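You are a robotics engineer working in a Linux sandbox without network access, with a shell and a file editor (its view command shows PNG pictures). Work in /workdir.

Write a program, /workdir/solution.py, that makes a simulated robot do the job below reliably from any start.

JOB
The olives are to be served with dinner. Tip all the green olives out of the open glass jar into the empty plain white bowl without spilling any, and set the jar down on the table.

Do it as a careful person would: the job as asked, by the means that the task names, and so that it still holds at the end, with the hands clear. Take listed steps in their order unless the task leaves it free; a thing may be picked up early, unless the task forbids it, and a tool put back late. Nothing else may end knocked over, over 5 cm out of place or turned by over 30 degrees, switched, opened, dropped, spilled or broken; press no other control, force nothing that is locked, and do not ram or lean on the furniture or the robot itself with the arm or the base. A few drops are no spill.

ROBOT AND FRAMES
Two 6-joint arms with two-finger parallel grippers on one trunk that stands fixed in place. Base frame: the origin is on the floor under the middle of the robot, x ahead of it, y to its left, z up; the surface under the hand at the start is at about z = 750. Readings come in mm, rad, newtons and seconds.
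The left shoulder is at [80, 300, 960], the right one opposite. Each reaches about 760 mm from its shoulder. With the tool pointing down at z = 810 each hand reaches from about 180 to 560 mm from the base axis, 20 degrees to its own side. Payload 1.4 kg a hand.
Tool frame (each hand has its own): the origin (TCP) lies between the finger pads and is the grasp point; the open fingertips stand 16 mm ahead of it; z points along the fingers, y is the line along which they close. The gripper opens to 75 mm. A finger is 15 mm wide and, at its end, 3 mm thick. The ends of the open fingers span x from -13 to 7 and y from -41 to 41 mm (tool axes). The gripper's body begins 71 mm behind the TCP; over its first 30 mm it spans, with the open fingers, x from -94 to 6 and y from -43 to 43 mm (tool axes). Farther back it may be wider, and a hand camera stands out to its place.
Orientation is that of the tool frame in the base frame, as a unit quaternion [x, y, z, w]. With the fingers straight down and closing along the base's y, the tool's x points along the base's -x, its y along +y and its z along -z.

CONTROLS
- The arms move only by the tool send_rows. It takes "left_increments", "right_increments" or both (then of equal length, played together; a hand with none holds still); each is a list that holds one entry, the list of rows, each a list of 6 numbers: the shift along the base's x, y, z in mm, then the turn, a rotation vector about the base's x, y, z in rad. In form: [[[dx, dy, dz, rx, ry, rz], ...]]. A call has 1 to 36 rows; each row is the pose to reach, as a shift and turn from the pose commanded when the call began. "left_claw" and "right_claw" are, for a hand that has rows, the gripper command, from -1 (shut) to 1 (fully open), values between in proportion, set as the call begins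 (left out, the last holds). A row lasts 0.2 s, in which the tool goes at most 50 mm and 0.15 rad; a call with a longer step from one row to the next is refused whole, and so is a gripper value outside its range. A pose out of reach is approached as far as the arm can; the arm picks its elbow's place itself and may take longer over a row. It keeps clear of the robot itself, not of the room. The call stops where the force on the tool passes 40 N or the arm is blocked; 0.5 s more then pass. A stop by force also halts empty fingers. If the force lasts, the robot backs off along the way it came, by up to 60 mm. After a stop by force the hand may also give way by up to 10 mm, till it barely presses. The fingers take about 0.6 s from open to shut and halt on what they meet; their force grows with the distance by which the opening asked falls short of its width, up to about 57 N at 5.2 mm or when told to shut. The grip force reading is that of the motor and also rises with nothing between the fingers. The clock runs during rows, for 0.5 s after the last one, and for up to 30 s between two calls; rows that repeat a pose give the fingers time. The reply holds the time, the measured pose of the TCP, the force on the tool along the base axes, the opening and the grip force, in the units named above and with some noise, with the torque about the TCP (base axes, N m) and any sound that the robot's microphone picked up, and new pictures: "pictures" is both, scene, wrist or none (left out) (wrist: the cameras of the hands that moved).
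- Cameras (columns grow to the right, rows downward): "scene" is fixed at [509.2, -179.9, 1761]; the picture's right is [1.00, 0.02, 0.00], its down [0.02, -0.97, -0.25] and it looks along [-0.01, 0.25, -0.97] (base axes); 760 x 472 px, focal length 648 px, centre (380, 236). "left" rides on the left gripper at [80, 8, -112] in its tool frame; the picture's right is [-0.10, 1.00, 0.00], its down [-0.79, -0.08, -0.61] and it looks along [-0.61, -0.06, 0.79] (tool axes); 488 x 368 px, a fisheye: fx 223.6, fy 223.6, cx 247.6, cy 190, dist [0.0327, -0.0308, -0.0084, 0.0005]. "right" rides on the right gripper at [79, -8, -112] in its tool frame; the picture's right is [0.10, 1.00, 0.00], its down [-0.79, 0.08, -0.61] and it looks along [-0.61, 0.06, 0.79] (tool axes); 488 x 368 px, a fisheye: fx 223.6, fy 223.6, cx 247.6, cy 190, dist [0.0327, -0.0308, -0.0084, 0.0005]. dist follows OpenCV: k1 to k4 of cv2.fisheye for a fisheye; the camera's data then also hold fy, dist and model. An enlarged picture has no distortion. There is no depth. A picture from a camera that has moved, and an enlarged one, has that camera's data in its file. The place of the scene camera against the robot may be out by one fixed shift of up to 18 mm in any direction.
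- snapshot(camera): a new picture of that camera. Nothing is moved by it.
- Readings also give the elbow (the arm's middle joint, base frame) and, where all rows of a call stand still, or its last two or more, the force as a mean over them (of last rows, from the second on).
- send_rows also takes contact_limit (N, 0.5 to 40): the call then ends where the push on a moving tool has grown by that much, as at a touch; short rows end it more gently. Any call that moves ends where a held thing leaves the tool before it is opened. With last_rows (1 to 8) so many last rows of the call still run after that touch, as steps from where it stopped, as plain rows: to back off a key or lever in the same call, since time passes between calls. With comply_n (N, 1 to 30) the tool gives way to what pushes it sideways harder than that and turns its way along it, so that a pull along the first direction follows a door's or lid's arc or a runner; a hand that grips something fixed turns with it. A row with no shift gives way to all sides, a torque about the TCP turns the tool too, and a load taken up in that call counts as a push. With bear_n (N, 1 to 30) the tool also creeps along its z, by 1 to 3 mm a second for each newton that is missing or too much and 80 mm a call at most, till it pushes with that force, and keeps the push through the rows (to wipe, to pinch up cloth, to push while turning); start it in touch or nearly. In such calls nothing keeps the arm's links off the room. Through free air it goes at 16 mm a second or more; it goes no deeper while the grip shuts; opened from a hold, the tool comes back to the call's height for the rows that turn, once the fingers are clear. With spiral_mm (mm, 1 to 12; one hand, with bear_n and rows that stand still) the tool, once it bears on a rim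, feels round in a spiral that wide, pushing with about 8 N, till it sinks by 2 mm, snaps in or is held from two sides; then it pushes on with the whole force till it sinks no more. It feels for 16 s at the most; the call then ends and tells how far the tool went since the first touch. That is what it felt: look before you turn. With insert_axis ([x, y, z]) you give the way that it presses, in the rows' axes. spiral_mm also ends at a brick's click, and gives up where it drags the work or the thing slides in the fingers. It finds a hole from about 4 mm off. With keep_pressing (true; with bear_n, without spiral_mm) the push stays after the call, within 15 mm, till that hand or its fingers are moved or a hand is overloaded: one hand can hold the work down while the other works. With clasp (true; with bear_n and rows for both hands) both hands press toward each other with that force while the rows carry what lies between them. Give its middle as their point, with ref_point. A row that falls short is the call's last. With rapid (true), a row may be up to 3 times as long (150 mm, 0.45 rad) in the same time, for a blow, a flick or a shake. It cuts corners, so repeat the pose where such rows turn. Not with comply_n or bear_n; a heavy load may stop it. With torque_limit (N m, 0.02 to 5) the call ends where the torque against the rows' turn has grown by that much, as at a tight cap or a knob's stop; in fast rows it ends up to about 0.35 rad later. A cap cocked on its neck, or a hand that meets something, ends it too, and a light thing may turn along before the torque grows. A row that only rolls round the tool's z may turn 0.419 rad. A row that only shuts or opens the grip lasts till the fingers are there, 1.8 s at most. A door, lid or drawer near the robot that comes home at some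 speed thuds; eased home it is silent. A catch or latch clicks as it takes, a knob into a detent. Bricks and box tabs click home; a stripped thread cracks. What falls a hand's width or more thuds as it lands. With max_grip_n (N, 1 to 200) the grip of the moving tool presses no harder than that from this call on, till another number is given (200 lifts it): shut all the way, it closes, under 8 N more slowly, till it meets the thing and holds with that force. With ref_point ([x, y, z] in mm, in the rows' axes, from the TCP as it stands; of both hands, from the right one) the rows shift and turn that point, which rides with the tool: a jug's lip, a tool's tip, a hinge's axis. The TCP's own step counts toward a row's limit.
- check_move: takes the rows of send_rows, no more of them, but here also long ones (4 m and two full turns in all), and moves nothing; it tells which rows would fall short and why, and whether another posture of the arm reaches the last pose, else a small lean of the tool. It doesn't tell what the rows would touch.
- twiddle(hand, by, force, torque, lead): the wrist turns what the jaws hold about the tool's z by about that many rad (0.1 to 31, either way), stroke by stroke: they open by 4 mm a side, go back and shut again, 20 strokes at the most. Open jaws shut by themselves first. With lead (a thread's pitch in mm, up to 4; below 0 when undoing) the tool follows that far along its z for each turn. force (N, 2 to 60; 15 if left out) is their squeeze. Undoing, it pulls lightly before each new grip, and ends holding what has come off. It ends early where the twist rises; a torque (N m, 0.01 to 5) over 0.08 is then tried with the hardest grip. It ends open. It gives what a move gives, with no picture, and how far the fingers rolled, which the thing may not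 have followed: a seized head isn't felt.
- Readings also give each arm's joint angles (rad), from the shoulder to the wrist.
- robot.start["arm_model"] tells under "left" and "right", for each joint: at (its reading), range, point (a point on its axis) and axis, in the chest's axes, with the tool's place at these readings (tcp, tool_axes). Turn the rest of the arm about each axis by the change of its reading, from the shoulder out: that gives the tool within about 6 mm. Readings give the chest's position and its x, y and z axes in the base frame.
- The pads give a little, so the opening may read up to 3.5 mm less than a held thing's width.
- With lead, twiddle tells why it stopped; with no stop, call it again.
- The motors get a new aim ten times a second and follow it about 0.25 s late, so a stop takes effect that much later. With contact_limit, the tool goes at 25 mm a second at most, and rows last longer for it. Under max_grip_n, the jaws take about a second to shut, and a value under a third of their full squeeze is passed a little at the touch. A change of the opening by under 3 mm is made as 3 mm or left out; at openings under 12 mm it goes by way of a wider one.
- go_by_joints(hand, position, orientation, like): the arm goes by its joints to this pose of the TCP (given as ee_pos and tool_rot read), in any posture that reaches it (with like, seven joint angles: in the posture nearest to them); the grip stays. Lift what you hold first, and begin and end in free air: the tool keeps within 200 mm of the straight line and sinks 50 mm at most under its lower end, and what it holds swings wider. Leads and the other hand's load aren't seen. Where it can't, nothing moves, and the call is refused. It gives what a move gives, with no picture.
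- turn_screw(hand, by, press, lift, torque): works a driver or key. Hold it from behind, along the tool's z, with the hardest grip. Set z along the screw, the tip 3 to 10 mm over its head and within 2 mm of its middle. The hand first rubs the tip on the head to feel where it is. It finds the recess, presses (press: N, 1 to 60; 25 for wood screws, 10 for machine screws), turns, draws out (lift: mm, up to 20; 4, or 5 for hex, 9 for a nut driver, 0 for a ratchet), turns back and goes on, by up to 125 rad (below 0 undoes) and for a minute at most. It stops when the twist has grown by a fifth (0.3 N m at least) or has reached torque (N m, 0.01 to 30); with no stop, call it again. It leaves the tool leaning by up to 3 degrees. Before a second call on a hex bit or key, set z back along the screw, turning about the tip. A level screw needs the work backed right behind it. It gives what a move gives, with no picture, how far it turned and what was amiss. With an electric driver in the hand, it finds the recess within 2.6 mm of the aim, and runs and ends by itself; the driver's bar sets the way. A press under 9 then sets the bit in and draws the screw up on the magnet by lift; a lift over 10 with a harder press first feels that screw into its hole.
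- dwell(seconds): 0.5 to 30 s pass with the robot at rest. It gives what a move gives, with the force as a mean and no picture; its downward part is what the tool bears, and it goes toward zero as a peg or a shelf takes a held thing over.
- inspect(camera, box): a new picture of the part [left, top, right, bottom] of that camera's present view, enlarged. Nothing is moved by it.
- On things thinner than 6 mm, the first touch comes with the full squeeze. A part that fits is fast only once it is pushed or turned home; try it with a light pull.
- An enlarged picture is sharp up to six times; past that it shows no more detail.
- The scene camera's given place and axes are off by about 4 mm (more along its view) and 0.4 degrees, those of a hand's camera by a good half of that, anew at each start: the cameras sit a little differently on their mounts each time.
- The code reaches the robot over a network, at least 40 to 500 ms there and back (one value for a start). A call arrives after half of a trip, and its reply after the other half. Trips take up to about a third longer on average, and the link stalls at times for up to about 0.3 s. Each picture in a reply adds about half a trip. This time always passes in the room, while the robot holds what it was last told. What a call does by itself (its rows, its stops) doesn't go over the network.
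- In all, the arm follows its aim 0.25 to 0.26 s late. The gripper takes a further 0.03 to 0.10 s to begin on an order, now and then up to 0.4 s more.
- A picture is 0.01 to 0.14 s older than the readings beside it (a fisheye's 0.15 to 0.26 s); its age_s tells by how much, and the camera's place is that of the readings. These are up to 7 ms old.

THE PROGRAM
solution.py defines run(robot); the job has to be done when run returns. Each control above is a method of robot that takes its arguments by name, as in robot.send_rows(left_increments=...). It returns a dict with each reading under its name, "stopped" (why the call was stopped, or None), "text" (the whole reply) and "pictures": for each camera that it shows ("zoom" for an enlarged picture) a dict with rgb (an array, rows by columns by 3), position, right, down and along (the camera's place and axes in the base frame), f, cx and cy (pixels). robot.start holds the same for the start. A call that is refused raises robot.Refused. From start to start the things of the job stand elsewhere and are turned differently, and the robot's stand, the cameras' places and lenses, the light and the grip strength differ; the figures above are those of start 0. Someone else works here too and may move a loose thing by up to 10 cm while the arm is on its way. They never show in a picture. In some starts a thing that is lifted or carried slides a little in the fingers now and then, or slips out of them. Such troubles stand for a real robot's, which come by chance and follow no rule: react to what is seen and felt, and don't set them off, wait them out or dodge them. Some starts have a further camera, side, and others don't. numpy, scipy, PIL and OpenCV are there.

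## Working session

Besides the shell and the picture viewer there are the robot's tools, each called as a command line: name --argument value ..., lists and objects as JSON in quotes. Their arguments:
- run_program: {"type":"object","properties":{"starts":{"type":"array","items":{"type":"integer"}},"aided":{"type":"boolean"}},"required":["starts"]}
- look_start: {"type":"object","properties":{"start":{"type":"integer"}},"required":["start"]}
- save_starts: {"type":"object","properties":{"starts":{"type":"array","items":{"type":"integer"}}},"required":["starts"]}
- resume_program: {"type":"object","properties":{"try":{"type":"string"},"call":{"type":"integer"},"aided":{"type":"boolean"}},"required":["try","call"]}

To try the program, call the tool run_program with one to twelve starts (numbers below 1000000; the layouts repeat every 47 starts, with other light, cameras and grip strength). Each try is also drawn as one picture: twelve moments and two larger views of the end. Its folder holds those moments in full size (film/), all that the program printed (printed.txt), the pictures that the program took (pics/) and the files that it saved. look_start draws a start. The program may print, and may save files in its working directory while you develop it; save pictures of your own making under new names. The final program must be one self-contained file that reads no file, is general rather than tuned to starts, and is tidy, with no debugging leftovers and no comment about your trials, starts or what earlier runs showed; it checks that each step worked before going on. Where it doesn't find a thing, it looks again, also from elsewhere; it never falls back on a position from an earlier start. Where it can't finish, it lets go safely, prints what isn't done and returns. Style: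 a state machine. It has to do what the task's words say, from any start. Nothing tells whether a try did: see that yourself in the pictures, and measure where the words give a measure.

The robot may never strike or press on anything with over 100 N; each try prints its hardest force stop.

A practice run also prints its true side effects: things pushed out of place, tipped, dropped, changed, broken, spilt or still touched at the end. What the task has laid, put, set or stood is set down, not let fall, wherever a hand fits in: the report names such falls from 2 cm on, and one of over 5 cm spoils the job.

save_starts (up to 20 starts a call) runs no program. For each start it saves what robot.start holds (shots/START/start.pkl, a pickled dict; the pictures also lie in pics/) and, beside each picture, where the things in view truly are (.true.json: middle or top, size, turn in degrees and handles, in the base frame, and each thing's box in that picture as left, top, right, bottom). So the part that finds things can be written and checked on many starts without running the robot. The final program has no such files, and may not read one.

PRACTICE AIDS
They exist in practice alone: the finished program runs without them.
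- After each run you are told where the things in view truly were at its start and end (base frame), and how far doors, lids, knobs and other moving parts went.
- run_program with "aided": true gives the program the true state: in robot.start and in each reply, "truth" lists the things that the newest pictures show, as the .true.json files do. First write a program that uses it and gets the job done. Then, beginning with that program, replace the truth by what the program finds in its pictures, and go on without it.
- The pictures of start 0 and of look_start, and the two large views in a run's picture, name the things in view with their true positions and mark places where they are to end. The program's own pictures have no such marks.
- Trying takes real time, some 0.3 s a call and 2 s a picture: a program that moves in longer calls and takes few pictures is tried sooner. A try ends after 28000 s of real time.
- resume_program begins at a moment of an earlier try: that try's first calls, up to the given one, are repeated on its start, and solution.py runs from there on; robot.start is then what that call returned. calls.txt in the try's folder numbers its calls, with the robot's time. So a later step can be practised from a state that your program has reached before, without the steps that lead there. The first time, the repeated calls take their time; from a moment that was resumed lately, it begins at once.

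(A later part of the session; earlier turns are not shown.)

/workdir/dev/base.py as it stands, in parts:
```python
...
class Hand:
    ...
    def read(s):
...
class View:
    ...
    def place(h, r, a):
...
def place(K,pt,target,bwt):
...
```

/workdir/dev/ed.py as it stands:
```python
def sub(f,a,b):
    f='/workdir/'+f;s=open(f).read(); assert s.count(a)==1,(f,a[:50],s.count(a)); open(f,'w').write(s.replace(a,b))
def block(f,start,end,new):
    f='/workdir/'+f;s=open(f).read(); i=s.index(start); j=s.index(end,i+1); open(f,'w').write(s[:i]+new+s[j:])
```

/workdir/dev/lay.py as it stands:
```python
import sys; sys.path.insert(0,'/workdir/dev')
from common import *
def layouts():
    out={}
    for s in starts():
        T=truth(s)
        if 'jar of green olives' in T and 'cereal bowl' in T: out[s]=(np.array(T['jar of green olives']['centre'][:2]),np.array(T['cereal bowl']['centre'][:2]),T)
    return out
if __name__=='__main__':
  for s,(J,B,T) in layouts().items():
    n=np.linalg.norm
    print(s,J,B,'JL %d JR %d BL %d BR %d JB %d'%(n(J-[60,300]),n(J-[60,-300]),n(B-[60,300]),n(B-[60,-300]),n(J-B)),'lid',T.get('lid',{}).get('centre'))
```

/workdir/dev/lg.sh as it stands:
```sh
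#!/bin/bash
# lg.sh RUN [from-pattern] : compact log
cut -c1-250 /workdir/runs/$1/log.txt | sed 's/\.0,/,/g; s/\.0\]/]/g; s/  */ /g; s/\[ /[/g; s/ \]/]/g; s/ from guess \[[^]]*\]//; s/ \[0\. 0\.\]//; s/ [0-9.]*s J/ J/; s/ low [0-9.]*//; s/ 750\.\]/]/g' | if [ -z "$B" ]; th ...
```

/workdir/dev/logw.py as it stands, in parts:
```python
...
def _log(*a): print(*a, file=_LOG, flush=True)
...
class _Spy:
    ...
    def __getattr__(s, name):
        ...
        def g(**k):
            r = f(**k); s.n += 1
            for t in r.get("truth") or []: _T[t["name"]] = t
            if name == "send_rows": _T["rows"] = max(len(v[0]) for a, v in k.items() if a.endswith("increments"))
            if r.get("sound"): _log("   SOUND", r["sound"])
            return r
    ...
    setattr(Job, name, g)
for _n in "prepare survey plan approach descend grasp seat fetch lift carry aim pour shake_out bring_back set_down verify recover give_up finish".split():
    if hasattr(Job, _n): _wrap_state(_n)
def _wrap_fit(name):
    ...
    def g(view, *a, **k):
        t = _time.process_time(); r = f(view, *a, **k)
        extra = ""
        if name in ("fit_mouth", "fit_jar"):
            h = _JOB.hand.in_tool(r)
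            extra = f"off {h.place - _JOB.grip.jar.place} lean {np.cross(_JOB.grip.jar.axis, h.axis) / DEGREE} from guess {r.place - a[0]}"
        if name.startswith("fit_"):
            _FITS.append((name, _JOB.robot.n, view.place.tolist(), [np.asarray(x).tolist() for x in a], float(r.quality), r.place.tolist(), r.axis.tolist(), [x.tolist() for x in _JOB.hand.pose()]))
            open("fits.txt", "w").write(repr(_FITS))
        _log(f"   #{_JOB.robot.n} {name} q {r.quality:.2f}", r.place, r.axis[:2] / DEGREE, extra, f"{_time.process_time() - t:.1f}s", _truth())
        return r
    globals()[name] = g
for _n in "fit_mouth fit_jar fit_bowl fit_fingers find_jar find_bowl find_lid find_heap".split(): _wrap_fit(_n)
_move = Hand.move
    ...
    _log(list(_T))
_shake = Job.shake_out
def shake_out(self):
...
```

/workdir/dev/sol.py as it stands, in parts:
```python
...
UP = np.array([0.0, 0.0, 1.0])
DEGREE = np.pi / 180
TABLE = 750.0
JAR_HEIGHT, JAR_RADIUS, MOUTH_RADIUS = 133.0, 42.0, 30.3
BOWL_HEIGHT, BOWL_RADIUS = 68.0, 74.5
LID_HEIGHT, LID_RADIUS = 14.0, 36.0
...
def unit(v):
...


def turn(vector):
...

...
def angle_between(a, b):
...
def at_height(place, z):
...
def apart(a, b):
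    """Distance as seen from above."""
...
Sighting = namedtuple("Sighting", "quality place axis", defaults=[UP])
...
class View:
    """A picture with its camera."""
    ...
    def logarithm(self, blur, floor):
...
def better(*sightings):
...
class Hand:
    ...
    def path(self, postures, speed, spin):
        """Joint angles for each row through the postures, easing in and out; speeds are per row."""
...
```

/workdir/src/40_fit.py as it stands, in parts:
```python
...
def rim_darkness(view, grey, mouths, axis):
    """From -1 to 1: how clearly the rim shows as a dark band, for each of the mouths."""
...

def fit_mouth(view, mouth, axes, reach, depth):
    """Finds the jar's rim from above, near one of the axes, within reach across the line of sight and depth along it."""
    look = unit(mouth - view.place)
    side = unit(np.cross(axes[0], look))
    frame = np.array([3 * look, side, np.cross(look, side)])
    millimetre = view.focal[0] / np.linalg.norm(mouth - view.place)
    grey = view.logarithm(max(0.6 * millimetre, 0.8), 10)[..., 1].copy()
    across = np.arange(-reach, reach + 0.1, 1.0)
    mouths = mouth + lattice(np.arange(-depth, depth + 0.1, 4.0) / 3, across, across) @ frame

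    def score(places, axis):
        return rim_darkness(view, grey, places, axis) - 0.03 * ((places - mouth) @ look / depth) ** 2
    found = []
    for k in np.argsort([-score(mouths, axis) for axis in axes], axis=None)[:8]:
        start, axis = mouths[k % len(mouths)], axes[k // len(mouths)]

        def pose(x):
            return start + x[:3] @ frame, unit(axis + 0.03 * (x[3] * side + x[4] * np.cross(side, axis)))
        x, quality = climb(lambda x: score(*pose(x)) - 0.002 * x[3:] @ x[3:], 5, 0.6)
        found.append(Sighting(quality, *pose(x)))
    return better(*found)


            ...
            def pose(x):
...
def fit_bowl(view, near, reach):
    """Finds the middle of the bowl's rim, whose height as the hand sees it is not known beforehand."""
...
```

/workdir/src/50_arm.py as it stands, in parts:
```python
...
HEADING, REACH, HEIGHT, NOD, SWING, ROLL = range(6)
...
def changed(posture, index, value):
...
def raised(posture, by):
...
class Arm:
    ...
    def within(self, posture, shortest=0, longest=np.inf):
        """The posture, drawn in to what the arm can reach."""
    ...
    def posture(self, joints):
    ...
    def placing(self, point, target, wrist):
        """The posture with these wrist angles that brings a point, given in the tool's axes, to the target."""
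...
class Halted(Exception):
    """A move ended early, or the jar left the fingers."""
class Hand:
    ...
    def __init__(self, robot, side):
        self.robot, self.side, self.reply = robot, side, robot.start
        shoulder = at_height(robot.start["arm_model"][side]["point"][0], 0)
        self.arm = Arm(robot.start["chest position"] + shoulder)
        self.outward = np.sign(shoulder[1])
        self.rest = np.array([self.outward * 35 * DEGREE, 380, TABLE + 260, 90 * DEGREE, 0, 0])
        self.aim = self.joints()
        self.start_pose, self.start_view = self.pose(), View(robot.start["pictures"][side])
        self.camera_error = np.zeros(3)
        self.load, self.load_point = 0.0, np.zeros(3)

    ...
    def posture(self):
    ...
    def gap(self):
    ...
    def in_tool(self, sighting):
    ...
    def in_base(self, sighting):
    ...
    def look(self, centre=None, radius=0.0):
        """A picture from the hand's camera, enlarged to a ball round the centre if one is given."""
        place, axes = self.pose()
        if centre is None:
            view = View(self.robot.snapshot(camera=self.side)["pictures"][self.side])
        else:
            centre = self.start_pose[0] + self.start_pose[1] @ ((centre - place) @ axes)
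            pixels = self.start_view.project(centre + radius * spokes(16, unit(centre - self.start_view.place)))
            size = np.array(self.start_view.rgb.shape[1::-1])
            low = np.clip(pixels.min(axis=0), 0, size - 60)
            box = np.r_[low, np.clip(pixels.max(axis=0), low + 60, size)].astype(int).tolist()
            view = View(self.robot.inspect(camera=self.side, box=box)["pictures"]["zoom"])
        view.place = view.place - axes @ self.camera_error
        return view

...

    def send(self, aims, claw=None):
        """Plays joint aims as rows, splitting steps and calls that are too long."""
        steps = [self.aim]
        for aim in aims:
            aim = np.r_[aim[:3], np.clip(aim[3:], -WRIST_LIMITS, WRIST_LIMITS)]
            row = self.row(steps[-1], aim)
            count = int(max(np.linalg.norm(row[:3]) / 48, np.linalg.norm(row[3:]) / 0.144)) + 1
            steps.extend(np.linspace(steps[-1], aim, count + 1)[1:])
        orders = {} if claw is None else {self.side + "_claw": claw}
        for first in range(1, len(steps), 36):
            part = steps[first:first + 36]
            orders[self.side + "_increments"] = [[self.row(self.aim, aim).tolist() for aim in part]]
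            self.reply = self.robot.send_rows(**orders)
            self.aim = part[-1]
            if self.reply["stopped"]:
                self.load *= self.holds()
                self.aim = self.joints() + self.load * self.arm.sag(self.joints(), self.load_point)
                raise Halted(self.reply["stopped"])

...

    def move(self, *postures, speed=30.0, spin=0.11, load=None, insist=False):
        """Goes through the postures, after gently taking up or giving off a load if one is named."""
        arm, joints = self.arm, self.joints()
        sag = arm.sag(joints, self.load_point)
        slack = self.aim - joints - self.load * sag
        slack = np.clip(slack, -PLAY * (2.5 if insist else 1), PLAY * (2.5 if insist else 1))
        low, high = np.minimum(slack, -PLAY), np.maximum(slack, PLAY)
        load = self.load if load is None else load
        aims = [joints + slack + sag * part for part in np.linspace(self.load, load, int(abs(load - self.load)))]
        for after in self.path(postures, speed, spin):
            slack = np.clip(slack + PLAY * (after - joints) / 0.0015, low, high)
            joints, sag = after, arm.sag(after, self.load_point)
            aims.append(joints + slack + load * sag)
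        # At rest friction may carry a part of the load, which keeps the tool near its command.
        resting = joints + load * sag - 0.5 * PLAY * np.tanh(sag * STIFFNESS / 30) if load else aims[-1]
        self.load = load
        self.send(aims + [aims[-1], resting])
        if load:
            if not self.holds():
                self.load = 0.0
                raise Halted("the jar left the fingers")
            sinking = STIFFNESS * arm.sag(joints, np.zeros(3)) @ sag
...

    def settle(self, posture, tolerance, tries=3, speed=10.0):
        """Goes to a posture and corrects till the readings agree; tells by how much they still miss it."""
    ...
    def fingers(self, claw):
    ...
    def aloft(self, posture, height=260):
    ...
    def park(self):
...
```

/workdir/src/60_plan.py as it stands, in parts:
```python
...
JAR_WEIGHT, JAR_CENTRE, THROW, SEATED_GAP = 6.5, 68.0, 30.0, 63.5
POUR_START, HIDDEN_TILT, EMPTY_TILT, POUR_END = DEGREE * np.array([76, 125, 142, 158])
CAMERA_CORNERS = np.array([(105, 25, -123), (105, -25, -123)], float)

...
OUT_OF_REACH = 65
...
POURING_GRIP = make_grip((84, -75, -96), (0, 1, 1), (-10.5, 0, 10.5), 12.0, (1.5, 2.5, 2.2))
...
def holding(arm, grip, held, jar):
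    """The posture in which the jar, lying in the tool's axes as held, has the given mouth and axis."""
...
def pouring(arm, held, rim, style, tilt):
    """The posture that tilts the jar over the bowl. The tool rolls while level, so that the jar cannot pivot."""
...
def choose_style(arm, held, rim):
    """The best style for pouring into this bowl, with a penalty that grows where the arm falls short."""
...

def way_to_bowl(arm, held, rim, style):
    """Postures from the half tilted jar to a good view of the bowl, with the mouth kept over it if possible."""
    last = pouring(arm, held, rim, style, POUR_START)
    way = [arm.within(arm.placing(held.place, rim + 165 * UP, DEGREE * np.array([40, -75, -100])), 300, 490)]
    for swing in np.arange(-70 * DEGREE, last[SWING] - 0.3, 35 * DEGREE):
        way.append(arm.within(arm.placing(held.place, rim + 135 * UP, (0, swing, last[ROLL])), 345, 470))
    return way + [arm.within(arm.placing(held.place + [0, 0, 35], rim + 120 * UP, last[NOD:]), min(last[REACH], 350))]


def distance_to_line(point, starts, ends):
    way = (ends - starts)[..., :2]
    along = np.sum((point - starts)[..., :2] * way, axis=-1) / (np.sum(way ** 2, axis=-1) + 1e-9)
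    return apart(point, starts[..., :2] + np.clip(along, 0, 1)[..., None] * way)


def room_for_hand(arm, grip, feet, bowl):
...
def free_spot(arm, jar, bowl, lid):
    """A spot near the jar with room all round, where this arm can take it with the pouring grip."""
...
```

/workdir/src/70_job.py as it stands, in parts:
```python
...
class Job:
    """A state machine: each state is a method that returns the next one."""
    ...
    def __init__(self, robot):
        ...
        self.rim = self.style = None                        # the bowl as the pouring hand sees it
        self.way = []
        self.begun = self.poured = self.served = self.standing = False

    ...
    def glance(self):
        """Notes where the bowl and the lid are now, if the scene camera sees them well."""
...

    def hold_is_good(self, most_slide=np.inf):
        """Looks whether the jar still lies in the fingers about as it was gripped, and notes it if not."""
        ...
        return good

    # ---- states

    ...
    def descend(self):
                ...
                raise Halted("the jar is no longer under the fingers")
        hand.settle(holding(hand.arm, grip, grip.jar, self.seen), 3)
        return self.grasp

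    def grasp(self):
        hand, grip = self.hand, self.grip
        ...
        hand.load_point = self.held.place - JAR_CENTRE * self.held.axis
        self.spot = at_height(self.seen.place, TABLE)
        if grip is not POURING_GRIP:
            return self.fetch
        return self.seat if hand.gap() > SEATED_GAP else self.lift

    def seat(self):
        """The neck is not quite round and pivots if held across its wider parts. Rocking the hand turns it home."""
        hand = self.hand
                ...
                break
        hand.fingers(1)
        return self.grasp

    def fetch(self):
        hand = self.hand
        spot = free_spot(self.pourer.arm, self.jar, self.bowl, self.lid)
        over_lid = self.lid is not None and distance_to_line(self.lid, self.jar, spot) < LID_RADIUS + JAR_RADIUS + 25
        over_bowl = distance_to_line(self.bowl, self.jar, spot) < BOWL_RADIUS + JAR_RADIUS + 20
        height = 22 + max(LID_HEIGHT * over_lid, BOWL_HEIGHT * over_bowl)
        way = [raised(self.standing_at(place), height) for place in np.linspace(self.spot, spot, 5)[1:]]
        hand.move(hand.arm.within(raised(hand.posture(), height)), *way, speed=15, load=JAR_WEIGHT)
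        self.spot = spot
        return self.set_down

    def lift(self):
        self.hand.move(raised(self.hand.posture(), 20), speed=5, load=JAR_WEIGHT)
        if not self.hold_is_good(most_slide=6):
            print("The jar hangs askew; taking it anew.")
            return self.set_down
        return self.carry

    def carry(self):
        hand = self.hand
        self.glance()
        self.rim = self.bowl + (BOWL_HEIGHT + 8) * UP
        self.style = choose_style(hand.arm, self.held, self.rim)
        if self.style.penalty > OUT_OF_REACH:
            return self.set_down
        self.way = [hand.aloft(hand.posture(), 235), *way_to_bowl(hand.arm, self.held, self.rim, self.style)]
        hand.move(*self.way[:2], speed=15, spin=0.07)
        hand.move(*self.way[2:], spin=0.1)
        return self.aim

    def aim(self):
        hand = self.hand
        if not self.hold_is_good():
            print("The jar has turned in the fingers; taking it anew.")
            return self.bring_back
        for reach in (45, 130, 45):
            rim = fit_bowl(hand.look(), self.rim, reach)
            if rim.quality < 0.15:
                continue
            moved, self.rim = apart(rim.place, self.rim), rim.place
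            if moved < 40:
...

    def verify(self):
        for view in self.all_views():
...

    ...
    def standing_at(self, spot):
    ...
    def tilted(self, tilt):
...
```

```bash
cd /workdir; ls runs | tail -15; dev/lg.sh 030_start3 '== lift' | cut -c1-220; python3 dev/p4.py 2>&1 | cut -c1-200
```

```text
037_start11
037_start14
037_start8
038_start0
038_start1
038_start2
038_start8
039_start0
039_start1
039_start2
039_start8
040_start0
040_start1
040_start2
040_start8
== lift #26 left jar [529.4 142.2] bowl [510. -120.] lid [558. 242.] 
 #27 move t 46.0 n 15 [528.5 149.6 907.5] err [1.4 -1.1 2.5] wr [83.9 -74.5 -93.3] sag 0.109 W 6.1 gap 62.9 J[534, 141, 837] tilt 0
 #28 fit_mouth q 0.47 [526.7 141. 908.7] [-0.5 -0.5] off [2.4 2.3 0.4] lean [-0.6 0. -2.1] J[534, 141, 836] tilt 0
== carry #28 left jar [529.4 142.2] bowl [510. -120.] lid [558. 242.] 
 #29 find_bowl q 0.79 [510. -120.] J[534, 141, 836] tilt 0
 #29 find_lid q 0.44 [554. 242.] J[534, 141, 836] tilt 0
 #30 move t 52.9 n 27 [481.2 -96.8 994.] err [-0.3 -0.2 2.8] wr [40.5 -74.8 -100.6] sag 0.145 W 5.7 gap 62.9 J[519, -121, 934] tilt 36
 #31 move t 59.3 n 29 [466.9 -121.4 947.] err [-0.1 -0.8 -0.5] wr [0.6 64.8 -102.7] sag 0.102 W 5.7 gap 62.9 J[500, -54, 925] tilt 79
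== aim #31 left jar [529.4 142.2] bowl [510. -120.] lid [558. 242.] Style(swing=65, nods=(0, -11), penalty=0) 
 #32 fit_mouth q 0.55 [478.6 -121.3 947.2] [-10.1 -54.9] off [-0. -0. 4.3] lean [-0.3 0.8 -1.2] J[500, -54, 925] tilt 79
 #33 fit_bowl q 0.52 [495.1 -114.8 823.4] J[500, -54, 925] tilt 79
== pour #33 left jar [529.4 142.2] bowl [510. -120.] lid [558. 242.] 
 #34 move t 62.8 n 10 [485.9 -90. 929.] err [-0.7 -0.9 1.9] wr [0.6 65. -104.3] sag 0.094 W 5.5 gap 62.9 J[515, -23, 906] tilt 77
 #35 move t 68.2 n 24 [485.4 -96.8 897.2] err [-0.2 -0. -1.6] wr [0.7 64.7 -87.2] sag 0.096 W 5.7 gap 62.9 J[515, -27, 893] tilt 94
 #36 fit_mouth q 0.52 [495.8 -94. 896.8] [-14. -55.5] off [-2.3 0.4 3.3] lean [-0.1 7.8 -0.2] J[515, -27, 893] tilt 94
 #37 move t 73.8 n 22 [488.2 -107.9 896.1] err [0.7 -0.8 1.7] wr [-3. 65. -70.5] sag 0.096 W 5.5 gap 62.9 J[519, -40, 907] tilt 107
 #38 fit_mouth q 0.54 [498.2 -105.3 896.6] [-13.5 -53.4] off [-2.2 0. 2.9] lean [-0. 7. -0.1] J[519, -40, 907] tilt 107
 #39 move t 79.8 n 24 [486.4 -115.4 890.8] err [0.8 -0.3 1.6] wr [-5.4 64.8 -53.7] sag 0.095 W 5.2 gap 62.9 J[518, -55, 917] tilt 122
 #40 fit_mouth q 0.62 [496.9 -112.4 891.6] [-13.9 -47.7] off [-2.6 0.5 3.4] lean [-0. 6.7 -0.1] J[518, -55, 917] tilt 122
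 #41 move t 85.8 n 24 [482.3 -125.7 890.7] err [0.7 -0.9 6.8] wr [-9.2 64.8 -33.5] sag 0.083 W 4.3 gap 62.9 J[516, -78, 933] tilt 138
 #42 move t 91.8 n 27 [477.3 -123.7 886.7] err [0.1 -0.1 -2.2] wr [-10.5 64.8 -4.1] sag 0.093 W 4.6 gap 62.9 J[512, -105, 944] tilt 163
== shake_out #42 left jar [529.4 142.2] bowl [510. -120.] lid [558. 242.] 
 #43 move t 98.0 n 28 [476.6 -123.3 888.8] err [-0.6 0.3 -0.1] wr [-10.5 64.9 -4.3] sag 0.094 W 4.6 gap 62.9 J[511, -104, 946] tilt 163
 #44 move t 102.4 n 19 [487.4 -104.4 896.8] err [-0.5 -0.5 0.3] wr [-1.6 65.1 -78.2] sag 0.073 W 4.5 gap 62.9 J[517, -36, 901] tilt 101
 #45 fit_mouth q 0.51 [497.4 -101.5 896.9] [-14.1 -54.8] off [-2.4 0.3 2.9] lean [-0.2 8. -0.8] J[517, -36, 901] tilt 101
== bring_back #45 left jar [529.4 142.2] bowl [510. -120.] lid [558. 242.] 
 #46 move t 105.6 n 10 [491.7 -93.3 925.9] err [0.1 -1.5 -2.1] wr [0.4 64.6 -104.2] sag 0.083 W 4.9 gap 62.9 J[520, -27, 903] tilt 77
 #47 move t 112.2 n 30 [479.4 -96.5 1000.9] err [-2.1 0.1 9.7] wr [39.4 -75.5 -99.6] sag 0.086 W 3.5 gap 62.9 J[517, -124, 943] tilt 38
 #48 move t 116.2 n 17 [528.9 150.1 978.] err [0.2 0.2 -7.] wr [84.8 -74.5 -93.1] sag 0.070 W 4.6 gap 62.9 J[534, 141, 908] tilt 1
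 #49 find_bowl q 0.13 [622. -206.] J[534, 141, 908] tilt 1
 #49 find_lid q 0.86 [558. 242.] J[534, 141, 908] tilt 1
 #50 move t 119.2 n 11 [526.7 149.2 917.6] err [-0.4 -0.3 7.5] wr [83.5 -67.9 -93.8] sag 0.063 W 3.3 gap 62.9 J[532, 148, 847] tilt 6
== set_down #50 left jar [529.4 142.2] bowl [510. -120.] lid [558. 242.] 
 #51 fit_mouth q 0.50 [525.3 139.9 918.2] [-1.1 -8.3] off [3. 2.1 0.9] lean [-0.3 -1.3 -1.2] J[532, 148, 847] tilt 6
 #52 move t 123.5 n 15 [530.7 150.2 886.5] err [1.4 0.6 9.5] wr [83.4 -76.6 -92.2] sag 0.047 W 1.8 gap 62.9 J[540, 140, 818] tilt 3
 #53 move t 125.3 n 6 [530.9 150.3 885.8] err [0.1 0.3 -0.7] wr [84. -76.6 -92.2] sag 0.010 W 0.0 gap 62.9 J[539, 140, 818] tilt 2
 #54 fingers 1 75.1 0.0 [531.1 150.8 886.] J[541, 138, 816] tilt 0
 #55 move t 130.6 n 10 [531.9 150.3 929.2] err [0.5 -0.6 -1.7] wr [83.7 -76.6 -93.2] sag 0.019 W 0.0 gap 75.1 J[541, 138, 816] tilt 0
 #56 move t 136.0 n 24 [338.1 495. 1009.2] err [2.8 2.3 -0.8] wr [89.6 0.1 0.1] sag 0.011 W 0.0 gap 75.1 J[541, 138, 816] tilt 0
== verify #56 left jar [529.4 142.2] bowl [510. -120.] lid [558. 242.] 
 #57 find_heap q 1.00 [508. -134.] J[541, 138, 816] tilt 0
 #57 find_jar q 0.74 [556. 132.] J[541, 138, 816] tilt 0
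== finish #57 left jar [529.4 142.2] bowl [510. -120.] lid [558. 242.] 
0 appr l l [30.] [472.  52.] len 259 bowl 175/171 lid 212/117 sag 0.146 True True | w 65 pen 0 rows 41 sag 0.143 0.118 tilt 90 q4 -58 off 413 x 724
1 appr r l [30.] [488. -20.] len 224 bowl 206/177 lid 220/177 sag 0.152 True True | w 65 pen 0 rows 41 sag 0.143 0.116 tilt 90 q4 -60 off 332 x 743
2 appr l l [84.] | w 75 pen 1 rows 41 sag 0.139 0.082 tilt 90 q4 -72 off 373 x 668
3 appr l l [84.] | w 65 pen 0 rows 41 sag 0.143 0.111 tilt 90 q4 -66 off 423 x 694
4 appr r l [30.] [504. -28.] len 172 bowl 177/177 lid 294/203 sag 0.153 True True | w 75 pen 1 rows 42 sag 0.139 0.083 tilt 90 q4 -71 off 224 x 713
5 appr l l [25.] [552. 108.] len 173 bowl 264/263 lid 142/142 sag 0.158 True True | w 65 pen 0 rows 41 sag 0.143 0.121 tilt 90 q4 -53 off 479 x 692
6 appr r l [30.] [504. -12.] len 112 bowl 268/268 lid 232/151 sag 0.153 True True | w 65 pen 0 rows 40 sag 0.142 0.107 tilt 90 q4 -69 off 238 x 754
7 appr l l [30.] [544. 132.] len 109 bowl 303/280 lid 168/168 sag 0.149 True True | w 65 pen 0 rows 41 sag 0.143 0.122 tilt 90 q4 -51 off 492 x 689
8 appr l l [84.] | w 65 pen 0 rows 40 sag 0.142 0.107 tilt 90 q4 -70 off 364 x 703
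9 appr l l [30.] [544. 156.] len 95 bowl 261/256 lid 144/144 sag 0.149 True True | w 65 pen 0 rows 41 sag 0.143 0.112 tilt 90 q4 -65 off 416 x 699
10 appr l l [30.] [576. 164.] len 126 bowl 241/241 lid 138/138 sag 0.152 True True | w 65 pen 0 rows 40 sag 0.143 0.107 tilt 90 q4 -69 off 378 x 700
11 appr l l [84.] | w 65 pen 0 rows 41 sag 0.143 0.111 tilt 90 q4 -66 off 395 x 707
12 appr l l [30.] [544. 116.] len 138 bowl 215/214 lid 145/138 sag 0.150 True True | w 65 pen 0 rows 41 sag 0.143 0.113 tilt 90 q4 -63 off 417 x 702
13 appr l l [30.] [504.  44.] len 89 bowl 184/184 lid 162/117 sag 0.149 True True | w 65 pen 0 rows 41 sag 0.143 0.113 tilt 90 q4 -64 off 445 x 688
14 appr l l [84.] | w 65 pen 0 rows 41 sag 0.143 0.116 tilt 90 q4 -60 off 474 x 683
15 appr l l [30.] [536.  60.] len 92 bowl 202/202 lid 140/139 sag 0.152 True True | w 65 pen 0 rows 41 sag 0.143 0.114 tilt 90 q4 -62 off 450 x 689
16 appr l l [84.] | w 65 pen 0 rows 41 sag 0.143 0.120 tilt 90 q4 -54 off 474 x 693
17 appr l l [30.] [568. 156.] len 148 bowl 301/279 lid 145/145 sag 0.151 True True | w 58 pen 3 rows 40 sag 0.143 0.138 tilt 90 q4 -48 off 483 x 713
18 appr l l [30.] [560. 124.] len 36 bowl 252/252 lid 139/139 sag 0.151 True True | w 75 pen 1 rows 41 sag 0.138 0.081 tilt 90 q4 -74 off 382 x 656
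19 appr r l [30.] [472. -12.] len 287 bowl 214/192 lid 225/129 sag 0.150 True True | w 65 pen 0 rows 41 sag 0.143 0.114 tilt 90 q4 -62 off 319 x 742
20 appr l l [30.] [576. 164.] len 110 bowl 274/266 lid 138/138 sag 0.152 True True | w 65 pen 0 rows 41 sag 0.143 0.120 tilt 90 q4 -55 off 446 x 714
21 appr l l [30.] [576. 164.] len 127 bowl 197/196 lid 138/138 sag 0.152 True True | w 65 pen 0 rows 41 sag 0.143 0.118 tilt 90 q4 -57 off 396 x 753
22 appr l l [30.] [552. 108.] len 163 bowl 222/222 lid 142/142 sag 0.151 True True | w 65 pen 0 rows 41 sag 0.143 0.112 tilt 90 q4 -65 off 422 x 697
23 appr l l [84.] | w 65 pen 0 rows 41 sag 0.143 0.118 tilt 90 q4 -58 off 472 x 687
24 appr r l [15.] [488. -36.] len 319 bowl 179/176 lid 307/187 sag 0.171 True True | w 65 pen 0 rows 40 sag 0.141 0.105 tilt 90 q4 -72 off 244 x 726
25 appr l l [84.] | w 65 pen 0 rows 41 sag 0.143 0.115 tilt 90 q4 -61 off 394 x 720
26 appr r l [30.] [512. -28.] len 96 bowl 256/256 lid 231/183 sag 0.154 True True | w 80 pen 2 rows 41 sag 0.136 0.068 tilt 90 q4 -75 off 167 x 699
27 appr l l [30.] [448.  76.] len 266 bowl 161/133 lid 201/108 sag 0.143 True True | w 65 pen 0 rows 40 sag 0.143 0.112 tilt 90 q4 -65 off 351 x 732
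28 appr l l [30.] [536. 108.] len 80 bowl 177/169 lid 142/137 sag 0.150 True True | w 65 pen 0 rows 41 sag 0.143 0.118 tilt 90 q4 -57 off 407 x 738
29 appr l l [30.] [552. 108.] len 61 bowl 207/207 lid 142/140 sag 0.151 True True | w 65 pen 0 rows 41 sag 0.143 0.110 tilt 90 q4 -67 off 405 x 700
30 appr r r [84.] | w 65 pen 0 rows 40 sag 0.140 0.104 tilt 90 q4 -73 off 230 x 722
31 appr l l [30.] [576. 164.] len 141 bowl 184/184 lid 138/138 sag 0.152 True True | w 65 pen 0 rows 40 sag 0.142 0.106 tilt 90 q4 -70 off 339 x 710
32 appr l l [25.] [536.  60.] len 163 bowl 212/196 lid 140/140 sag 0.159 True True | w 65 pen 0 rows 41 sag 0.143 0.118 tilt 90 q4 -57 off 468 x 690
33 appr l l [30.] [568. 132.] len 103 bowl 183/183 lid 136/136 sag 0.152 True True | w 80 pen 2 rows 41 sag 0.135 0.067 tilt 90 q4 -77 off 311 x 660
34 appr l l [20.] [552. 108.] len 190 bowl 296/296 lid 142/142 sag 0.164 True True | w 65 pen 0 rows 41 sag 0.143 0.116 tilt 90 q4 -60 off 483 x 678
35 appr l l [30.] [520.  92.] len 86 bowl 296/263 lid 177/176 sag 0.149 True True | w 58 pen 3 rows 41 sag 0.143 0.137 tilt 90 q4 -48 off 519 x 682
36 appr l l [84.] | w 80 pen 2 rows 42 sag 0.136 0.069 tilt 90 q4 -75 off 373 x 648
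37 appr l l [30.] [496.  36.] len 112 bowl 267/267 lid 172/111 sag 0.149 True True | w 58 pen 5 rows 41 sag 0.143 0.138 tilt 90 q4 -47 off 539 x 675
38 appr l l [15.] [552. 108.] len 194 bowl 216/216 lid 142/142 sag 0.169 True True | w 65 pen 0 rows 40 sag 0.143 0.108 tilt 90 q4 -68 off 404 x 693
39 appr l l [30.] [528.  76.] len 142 bowl 273/265 lid 143/138 sag 0.150 True True | w 65 pen 0 rows 42 sag 0.143 0.121 tilt 90 q4 -54 off 506 x 679
40 appr l l [30.] [552. 108.] len 155 bowl 215/210 lid 149/140 sag 0.151 True True | w 65 pen 0 rows 41 sag 0.143 0.121 tilt 90 q4 -53 off 446 x 729
41 appr r l [25.] [488.   4.] len 309 bowl 244/244 lid 270/136 sag 0.157 True True | w 65 pen 0 rows 41 sag 0.143 0.109 tilt 90 q4 -68 off 265 x 755
42 appr l l [20.] [536.  60.] len 205 bowl 197/197 lid 140/137 sag 0.165 True True | w 65 pen 0 rows 41 sag 0.143 0.112 tilt 90 q4 -65 off 436 x 689
43 appr r r [84.] | w 80 pen 2 rows 42 sag 0.135 0.068 tilt 90 q4 -76 off 173 x 691
44 appr l l [25.] [536.  60.] len 177 bowl 211/210 lid 153/141 sag 0.159 True True | w 65 pen 0 rows 41 sag 0.143 0.119 tilt 90 q4 -56 off 468 x 691
45 appr r l [30.] [448.  28.] len 151 bowl 324/250 lid 311/177 sag 0.146 True True | w 35 pen 37 rows 38 sag 0.143 0.185 tilt 90 q4 -45 off 464 x 738
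46 appr l l [84.] | w 50 pen 7 rows 40 sag 0.143 0.154 tilt 90 q4 -47 off 507 x 709
```

```bash
cd /workdir; cat dev/lay.py dev/common.py dev/sh.py; python3 - <<'E'
import sys; sys.path.insert(0,'dev')
from lay import layouts
import numpy as np
np.set_printoptions(suppress=True,precision=0)
for s,(J,B,T) in layouts().items():
    if s>46: break
    print(s,np.array(J[:2]),np.array(B[:2]),np.array(T['lid']['centre'][:2]))
print([(k,v['centre'],v.get('size')) for k,v in layouts()[0][2].items()])
E
```

```text
import sys; sys.path.insert(0,'/workdir/dev')
from common import *
def layouts():
    out={}
    for s in starts():
        T=truth(s)
        if 'jar of green olives' in T and 'cereal bowl' in T: out[s]=(np.array(T['jar of green olives']['centre'][:2]),np.array(T['cereal bowl']['centre'][:2]),T)
    return out
if __name__=='__main__':
  for s,(J,B,T) in layouts().items():
    n=np.linalg.norm
    print(s,J,B,'JL %d JR %d BL %d BR %d JB %d'%(n(J-[60,300]),n(J-[60,-300]),n(B-[60,300]),n(B-[60,-300]),n(J-B)),'lid',T.get('lid',{}).get('centre'))
import pickle,json,glob,os,numpy as np,cv2
def load(s):
    return pickle.load(open(f'/workdir/shots/{s}/start.pkl','rb'))
def truth(s):
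    T={}
    for f in sorted(glob.glob(f'/workdir/shots/{s}/pics/*.true.json')):
        for t in json.load(open(f))['things']:
            T.setdefault(t['name'],t)
    return T
def starts(): return sorted(int(x) for x in os.listdir('/workdir/shots'))
def sheet(ims,cols,path,w=None):
    if w: ims=[cv2.resize(i,(w,int(i.shape[0]*w/i.shape[1])),interpolation=cv2.INTER_AREA) for i in ims]
    H=max(i.shape[0] for i in ims);W=max(i.shape[1] for i in ims)
    rows=(len(ims)+cols-1)//cols
    S=np.zeros((rows*H,cols*W,3),np.uint8)
    for k,i in enumerate(ims):
        S[k//cols*H:k//cols*H+i.shape[0],k%cols*W:k%cols*W+i.shape[1]]=i
    cv2.imwrite(path,S[:,:,::-1])
def pic(path):
    c=json.load(open(path+'.json'))
    c={k:(np.array(v) if isinstance(v,list) else v) for k,v in c.items()}
    c['rgb']=cv2.imread(path+'.png')[:,:,::-1].copy();return c
def project(c,P):
    d=(np.asarray(P,float)-c['position'])@np.array([c['right'],c['down'],c['along']]).T
    x,y,z=d[...,0],d[...,1],d[...,2]
    if c.get('model')=='fisheye':
        r=np.hypot(x,y)+1e-9;t=np.arctan2(r,z);k=c['dist'];t2=np.minimum(t,1.35)**2
        s=t*(1+t2*(k[0]+t2*(k[1]+t2*(k[2]+t2*k[3]))))/r
    else:
        s=1/np.maximum(z,1e-3)
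        if c.get('model')=='radial':
            k=c['dist'];r2=np.minimum((x*x+y*y)*s*s,1.5);s=s*(1+r2*(k[0]+r2*(k[1]+r2*k[4])))
    return np.stack([c['cx']+c['f']*x*s,c['cy']+c.get('fy',c['f'])*y*s],-1)
def circle(c,r,z,n=72):
    a=np.linspace(0,2*np.pi,n,endpoint=False);return np.stack([c[0]+r*np.cos(a),c[1]+r*np.sin(a),np.full(n,z)],1)
def dots(im,uv,s=1,col=(255,0,255)):
    for u in np.reshape(uv,(-1,2)):
        if np.all(np.abs(u)<1e4): cv2.circle(im,(int(round(u[0]*s)),int(round(u[1]*s))),1,col,-1)
import sys,cv2,os
sys.path.insert(0,'/workdir/dev')
from common import *
out,cols,w=sys.argv[1],int(sys.argv[2]),int(sys.argv[3])
ims=[]
for f in sys.argv[4:]:
    i=cv2.imread(f)[:,:,::-1].copy()
    if w: i=cv2.resize(i,(w,int(i.shape[0]*w/i.shape[1])),interpolation=cv2.INTER_AREA if w<i.shape[1] else cv2.INTER_CUBIC)
    cv2.putText(i,f.replace('runs/','').replace('/pics/',' ')[:-4],(4,14),0,0.45,(255,0,255),1);ims.append(i)
sheet(ims,cols,'/workdir/view/'+out+'.png')
0 [684. 201.] [602. -66.] [550. 250.]
1 [676. 103.] [ 673. -111.] [500. 200.]
2 [485.  98.] [448. -74.] [500. 300.]
3 [534. 143.] [ 499. -116.] [550. 250.]
4 [656.  54.] [ 591. -183.] [600. 250.]
5 [725. 100.] [ 564. -156.] [550. 250.]
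6 [598.  49.] [ 634. -247.] [600. 200.]
7 [647.  96.] [ 562. -171.] [550. 300.]
8 [592. 191.] [517. -49.] [550. 300.]
9 [636. 129.] [ 519. -104.] [550. 300.]
10 [702. 164.] [507. -67.] [550. 300.]
11 [428. 185.] [529. -78.] [500. 300.]
12 [682. 105.] [538. -99.] [600. 250.]
13 [583.  87.] [ 495. -140.] [550. 200.]
14 [524.  81.] [ 500. -169.] [550. 250.]
15 [628.  61.] [ 511. -141.] [550. 200.]
16 [489. 103.] [ 559. -152.] [500. 250.]
17 [712. 118.] [ 607. -143.] [550. 300.]
18 [596. 125.] [419. -86.] [500. 250.]
19 [708. 153.] [ 660. -115.] [550. 200.]
20 [684. 143.] [ 589. -110.] [550. 300.]
21 [701. 189.] [634. -25.] [550. 300.]
22 [715. 105.] [ 514. -111.] [550. 250.]
23 [542.  20.] [ 526. -160.] [500. 250.]
24 [762. 128.] [ 607. -170.] [600. 250.]
25 [556. 157.] [595. -48.] [600. 300.]
26 [595.  22.] [ 567. -279.] [550. 200.]
27 [685. 198.] [591.   0.] [550. 250.]
28 [615. 122.] [617. -50.] [550. 250.]
29 [613. 119.] [508. -95.] [550. 250.]
30 [477.  59.] [ 601. -188.] [550. 250.]
31 [717. 176.] [535. -16.] [550. 300.]
32 [688.   0.] [ 539. -152.] [550. 200.]
33 [669. 153.] [452. -10.] [500. 250.]
34 [742.  97.] [ 486. -181.] [550. 250.]
35 [599.  56.] [ 550. -203.] [600. 250.]
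36 [422. 146.] [406. -77.] [500. 250.]
37 [591.  96.] [ 529. -229.] [550. 200.]
38 [744.  75.] [487. -99.] [550. 250.]
39 [665.  37.] [ 519. -197.] [600. 200.]
40 [707. 114.] [ 608. -100.] [600. 250.]
41 [741. 183.] [ 641. -187.] [600. 250.]
42 [740.  84.] [ 491. -132.] [550. 200.]
43 [538. -50.] [ 561. -237.] [550. 200.]
44 [713.  55.] [ 545. -151.] [600. 200.]
45 [564. 126.] [769. -18.] [600. 300.]
46 [574.  82.] [ 606. -169.] [550. 250.]
[('jar of green olives', [684.0, 201.0, 816.0], [84.0, 84.0, 133.0]), ('cereal bowl', [602.0, -66.0, 784.0], [150.0, 148.0, 68.0]), ('lid', [550.0, 250.0, 757.0], [72.0, 71.0, 14.0]), ('dinner fork', [705.0, -383.0, 772.0], [200.0, 26.0, 14.0]), ('piece of stuffing', [763.0, -320.0, 769.0], [20.0, 18.0, 13.0])]
```

```bash
cd /workdir; grep -h -o "fit_[a-z]* q [0-9.]*\|find_[a-z]* q [0-9.]*\| [0-9.]*s J" runs/030_start3/log.txt | paste - - | sort | awk '{print $1,$4}' | uniq -c; ls runs/030_start3 runs/030_start3/pics | head -70; cat runs/030_start3/calls.txt | sed -n 24,40p | cut -c1-150
```

```text
      2 find_bowl 0.0s
      1 find_bowl 0.1s
      1 find_bowl 0.0s
      1 find_heap 0.0s
      1 find_jar 0.0s
      1 find_jar 0.1s
      1 find_jar 0.0s
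      4 find_lid 0.0s
      1 fit_bowl 0.2s
      2 fit_fingers 0.1s
      1 fit_mouth 0.4s
      1 fit_mouth 0.5s
      4 fit_mouth 0.4s
      1 fit_mouth 0.3s
      1 fit_mouth 0.5s
      3 fit_mouth 0.3s
      1 fit_mouth 0.4s
      1 fit_mouth 0.6s
      1 fit_mouth 0.5s
runs/030_start3:
calls.txt
film
film.png
fits.txt
log.txt
pics
printed.txt
solution.py

runs/030_start3/pics:
000_left.json
000_left.png
000_right.json
000_right.png
000_scene.json
000_scene.png
000_side.json
000_side.png
001_zoom.json
001_zoom.png
004_zoom.json
004_zoom.png
008_scene.json
008_scene.png
011_zoom.json
011_zoom.png
012_scene.json
012_scene.png
014_zoom.json
014_zoom.png
017_zoom.json
017_zoom.png
019_zoom.json
019_zoom.png
021_zoom.json
021_zoom.png
024_zoom.json
024_zoom.png
031_zoom.json
031_zoom.png
035_zoom.json
035_zoom.png
036_scene.json
036_scene.png
041_zoom.json
041_zoom.png
042_left.json
042_left.png
046_zoom.json
046_zoom.png
049_zoom.json
049_zoom.png
052_zoom.json
052_zoom.png
060_zoom.json
060_zoom.png
066_scene.json
066_scene.png
068_zoom.json
068_zoom.png
076_scene.json
076_scene.png
24 40.1 s send_rows
25 40.2 s inspect
26 42.4 s send_rows
27 46.0 s send_rows
28 46.1 s inspect
29 46.6 s snapshot
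30 52.9 s send_rows
31 59.3 s send_rows
32 59.4 s inspect
33 59.9 s snapshot
34 62.8 s send_rows
35 68.2 s send_rows
36 68.3 s inspect
37 73.8 s send_rows
38 73.9 s inspect
39 79.8 s send_rows
40 79.8 s inspect
```

```bash
cd /workdir; cp -r src dev/src_v1; python3 - <<'E'
import sys; sys.path.insert(0,'dev')
from ed import *
# --- fits
sub('src/40_fit.py','''def fit_mouth(view, mouth, axes, reach, depth):
    """Finds the jar's rim from above, near one of the axes, within reach across the line of sight and depth along it."""
''','''def rim_image(view, mouth):
    millimetre = view.focal[0] / np.linalg.norm(mouth - view.place)
    return view.logarithm(max(0.6 * millimetre, 0.8), 10)[..., 1].copy()


def fit_slide(view, jar):
    """Finds the rim of a jar that may have slid along its axis."""
    mouths = jar.place - np.outer(np.arange(-4, 12, 0.25), jar.axis)
    values = rim_darkness(view, rim_image(view, jar.place), mouths, jar.axis)
    return Sighting(values.max(), mouths[np.argmax(values)], jar.axis)


def fit_mouth(view, mouth, axes, reach, depth):
    """Finds the jar's rim near one of the axes, within reach across the line of sight and depth along it."""
''')
sub('src/40_fit.py','''    millimetre = view.focal[0] / np.linalg.norm(mouth - view.place)
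    grey = view.logarithm(max(0.6 * millimetre, 0.8), 10)[..., 1].copy()
    across''','''    grey = rim_image(view, mouth)
    across''')
# --- arm
sub('src/50_arm.py','''        if centre is None:
            view = View(self.robot.snapshot(camera=self.side)["pictures"][self.side])
''','''        if centre is None:
            view = View(self.picture or self.robot.snapshot(camera=self.side)["pictures"][self.side])
            self.picture = None
''')
sub('src/50_arm.py','''        self.camera_error = np.zeros(3)
''','''        self.camera_error, self.picture = np.zeros(3), None
''')
sub('src/50_arm.py','''    def send(self, aims, claw=None):
        """Plays joint aims as rows, splitting steps and calls that are too long."""
''','''    def send(self, aims, claw=None, watch=False):
        """Plays joint aims as rows, splitting steps and calls that are too long; watch asks for a last picture."""
''')
sub('src/50_arm.py','''            self.reply = self.robot.send_rows(**orders)
            self.aim = part[-1]
''','''            orders["pictures"] = "wrist" if watch and first + 36 >= len(steps) else "none"
            self.reply = self.robot.send_rows(**orders)
            self.aim, self.picture = part[-1], self.reply["pictures"].get(self.side)
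''')
sub('src/50_arm.py','load=None, insist=False):','load=None, insist=False, watch=False):')
sub('src/50_arm.py','self.send(aims + [aims[-1], resting])','self.send(aims + [aims[-1], resting], watch=watch)')
# --- plan
block('src/60_plan.py','def way_to_bowl','def distance_to_line','''def way_to_bowl(arm, held, rim, style):
    """Postures in which the nearly level jar swings round to a good view of the bowl, with its mouth over it."""
    last = pouring(arm, held, rim, style, POUR_START)
    way = [arm.within(arm.placing(held.place, rim + 135 * UP, (0, swing, last[ROLL])), 345, 470)
           for swing in np.arange(-70 * DEGREE, last[SWING] - 0.3, 35 * DEGREE)]
    return way + [arm.within(arm.placing(held.place + [0, 0, 35], rim + 120 * UP, last[NOD:]), min(last[REACH], 350))]


def way_up(arm, standing):
    """Postures that take the jar from the table to above the height of the bowl and begin to tilt it."""
    high = changed(changed(standing, HEIGHT, TABLE + 232), NOD, standing[NOD] - 16 * DEGREE)
    return [arm.within(changed(high, REACH, high[REACH] - 35))]


''')
# --- job
block('src/70_job.py','    def hold_is_good','    # ---- states','''    def hold_is_good(self, view, most_slide=np.inf):
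        """Notes how the jar lies in the fingers now, and tells whether that is about as it was gripped."""
        hand, jar = self.hand, self.hand.in_base(self.rim_taken)
        seen = fit_slide(view, jar)
        if seen.quality < 0.25:
            axes = [turn(pivot * hand.pose()[1][:, 1]) @ jar.axis for pivot in np.arange(-12, 70, 6) * DEGREE]
            seen = better(fit_mouth(view, jar.place, axes, 9, 4), jar._replace(quality=0.25))
        slide, turned = (jar.place - seen.place) @ jar.axis, angle_between(seen.axis, jar.axis) > 20 * DEGREE
        self.held = self.taken._replace(place=self.taken.place - slide * self.taken.axis)
        if turned:
            self.held = hand.in_tool(seen)
        hand.load_point = self.held.place - JAR_CENTRE * self.held.axis
        return slide < most_slide and not turned

''')
sub('src/70_job.py','''        self.spot = at_height(self.seen.place, TABLE)
        if grip is not POURING_GRIP:
            return self.fetch
        return self.seat if hand.gap() > SEATED_GAP else self.lift
''','''        self.spot = at_height(self.seen.place, TABLE)
        if grip is not POURING_GRIP:
            return self.fetch
        jar = hand.in_base(self.held)
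        self.rim_taken = hand.in_tool(fit_mouth(hand.look(), jar.place, [jar.axis], 5, 4))
        return self.seat if hand.gap() > SEATED_GAP + 0.2 * self.seatings else self.lift
''')
sub('src/70_job.py','''        hand.fingers(1)
        return self.grasp
''','''        hand.fingers(1)
        self.seatings += 1
        return self.grasp
''')
sub('src/70_job.py','''        hand.settle(holding(hand.arm, grip, grip.jar, self.seen), 3)
        return self.grasp
''','''        hand.settle(holding(hand.arm, grip, grip.jar, self.seen), 3)
        self.seatings = 0
        return self.grasp
''')
block('src/70_job.py','    def fetch(self)','    def verify','''    def fetch(self):
        hand = self.hand
        spot = free_spot(self.pourer.arm, self.jar, self.bowl, self.lid)
        places, height = way_along_table(self.spot, spot, self.bowl, self.lid)
        way = [hand.arm.within(raised(self.standing_at(place), height)) for place in places]
        hand.move(hand.arm.within(raised(hand.posture(), height)), *way, speed=20, load=JAR_WEIGHT)
        self.spot = spot
        return self.set_down

    def lift(self):
        hand = self.hand
        self.glance()
        self.rim = self.bowl + (BOWL_HEIGHT + 8) * UP
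        self.style = choose_style(hand.arm, self.held, self.rim)
        if self.style.penalty > OUT_OF_REACH:
            raise Halted("the bowl is out of this arm's reach")
        hand.move(raised(hand.posture(), 18), speed=10, load=JAR_WEIGHT, watch=True)
        if not self.hold_is_good(hand.look(), most_slide=3):
            print("The jar has slid in the fingers; taking it anew.")
            return self.set_down
        return self.carry

    def carry(self):
        hand = self.hand
        self.way = way_to_bowl(hand.arm, self.held, self.rim, self.style)
        hand.move(*way_up(hand.arm, hand.posture()), *self.way, **BRISK, watch=True)
        return self.aim

    def aim(self):
        hand = self.hand
        for reach in (45, 130, 45):
            view = hand.look()
            if not self.hold_is_good(view):
                print("The jar has turned in the fingers; taking it anew.")
                return self.bring_back
            rim = fit_bowl(view, self.rim, reach)
            if rim.quality < 0.15:
                continue
            moved, self.rim = apart(rim.place, self.rim), rim.place
            if moved < 40:
                return self.pour
            hand.move(way_to_bowl(hand.arm, self.held, self.rim, self.style)[-1], watch=True)
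        print("The bowl is not under the jar; looking again.")
        return self.bring_back

    def pour(self):
        hand = self.hand
        self.begun = True
        for tilts in ((80, 92, 104, 116), (128, 140, 152, POUR_END / DEGREE)):
            hand.move(*map(self.tilted, DEGREE * np.array(tilts)), speed=20, spin=0.03, watch=True)
            if not self.hold_is_good(hand.look()):
                print("The jar has turned in the fingers; taking it anew.")
                return self.bring_back
        return self.shake_out

    def shake_out(self):
        hand = self.hand
        tilt = angle_between(hand.in_base(self.held).axis, UP)
        hand.move(*[self.tilted(tilt - 16 * DEGREE), self.tilted(POUR_END)] * 3, spin=0.09)
        self.poured = True
        return self.bring_back

    def bring_back(self):
        hand = self.hand
        self.glance()
        if self.lid is not None and apart(self.lid, self.spot) < LID_RADIUS + JAR_RADIUS + 5:
            self.spot = free_spot(hand.arm, self.spot, self.bowl, self.lid)
        here, low = hand.posture(), raised(self.standing_at(self.spot), 18)
        tilt = angle_between(hand.in_base(self.held).axis, UP)
        way = [self.tilted(less) for less in np.arange(tilt - 0.25, POUR_START, -0.25)]
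        way += [posture for posture in self.way[-2::-1] if posture[SWING] < here[SWING] and here[NOD] < 0.3]
        hand.move(*way, *way_up(hand.arm, low), low, **BRISK, watch=True)
        self.way = []
        return self.set_down

    def set_down(self):
        hand = self.hand
        if self.grip is POURING_GRIP:
            self.hold_is_good(hand.look())
        hand.move(raised(self.standing_at(self.spot), 12), raised(self.standing_at(self.spot), -6), speed=5, spin=0.04)
        for _ in range(4):
            before = hand.posture()
            hand.move(before, load=0.0)
            if before[HEIGHT] - hand.posture()[HEIGHT] < 1.5:
                break
        hand.fingers(1)
        hand.move(hand.arm.within(raised(hand.posture(), 45)), speed=8)
        if self.poured:
            return self.look_inside
        hand.park()
        return self.survey

    def look_inside(self):
        hand = self.hand
        mouth = at_height(self.spot, self.seen.place[2])
        eye = (hand.start_view.place - hand.start_pose[0]) @ hand.start_pose[1]
        above = hand.arm.within(hand.arm.placing(eye, mouth + 190 * UP, (72 * DEGREE, 0, 0)))
        hand.move(hand.aloft(hand.posture()), hand.aloft(above), above)
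        hand.look(mouth, 55)
        hand.park()
        return self.verify

''')
sub('src/70_job.py','''        self.way = []
        self.begun''','''        self.rim_taken = None
        self.way, self.seatings = [], 0
        self.begun''')
sub('src/60_plan.py','''POUR_START, HIDDEN_TILT, EMPTY_TILT, POUR_END = DEGREE * np.array([76, 125, 142, 158])
''','''POUR_START, POUR_END = 76 * DEGREE, 160 * DEGREE
BRISK = {"speed": 44.0, "spin": 0.13}
''')
open('src/60_plan.py','a').write('''def way_along_table(start, end, bowl, lid):
    """Places that lead the upright jar round the bowl, and how high it must be held on the way."""
    places = np.linspace(start, end, 6)
    near = np.maximum(BOWL_RADIUS + JAR_RADIUS + 40 - apart(places[1:-1], bowl), 0)
    places[1:-1] += near[:, None] * unit(places[1:-1] - bowl)

    def passes(thing, radius):
        return thing is not None and distance_to_line(thing, places[:-1], places[1:]).min() < radius + JAR_RADIUS + 20
    return places[1:], 22 + max(LID_HEIGHT * passes(lid, LID_RADIUS), BOWL_HEIGHT * passes(bowl, BOWL_RADIUS))


''')
s=open('dev/logw.py').read()
s=s[:s.index('_shake = Job.shake_out')]
s=s.replace('set_down verify','set_down look_inside verify').replace('"fit_mouth fit_jar fit_bowl','"fit_slide fit_mouth fit_jar fit_bowl')
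s=s.replace('''        if name.startswith("fit_"):''','''        if name == "fit_slide":
            extra = f"SLIDE {(a[0].place - r.place) @ r.axis:.1f}"
        elif name.startswith("fit_"):''')
s=s.replace('''            if r.get("sound")''','''            if name == "send_rows" and ("thud" in r["text"] or "sound" in r["text"].lower()): _log("   TEXT", [l for l in r["text"].splitlines() if "thud" in l or "sound" in l.lower()])
            if r.get("sound")''')
open('dev/logw.py','w').write(s)
E
tail -c 900 src/60_plan.py | head -20; dev/build.sh logw
```

```text
(arm, POURING_GRIP, spots, bowl))
    if lid is not None:
        room = np.minimum(room, distance_to_line(lid, 0.4 * jar + 0.6 * spots, spots) - LID_RADIUS - JAR_RADIUS)
    cost = 8 * np.maximum(60 - room, 0) + apart(spots, jar) + np.abs(apart(spots, arm.base) - 495)
    return spots[np.argmin(cost)]


def way_along_table(start, end, bowl, lid):
    """Places that lead the upright jar round the bowl, and how high it must be held on the way."""
    places = np.linspace(start, end, 6)
    near = np.maximum(BOWL_RADIUS + JAR_RADIUS + 40 - apart(places[1:-1], bowl), 0)
    places[1:-1] += near[:, None] * unit(places[1:-1] - bowl)

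    def passes(thing, radius):
        return thing is not None and distance_to_line(thing, places[:-1], places[1:]).min() < radius + JAR_RADIUS + 20
    return places[1:], 22 + max(LID_HEIGHT * passes(lid, LID_RADIUS), BOWL_HEIGHT * passes(bowl, BOWL_RADIUS))


1207 solution.py
```

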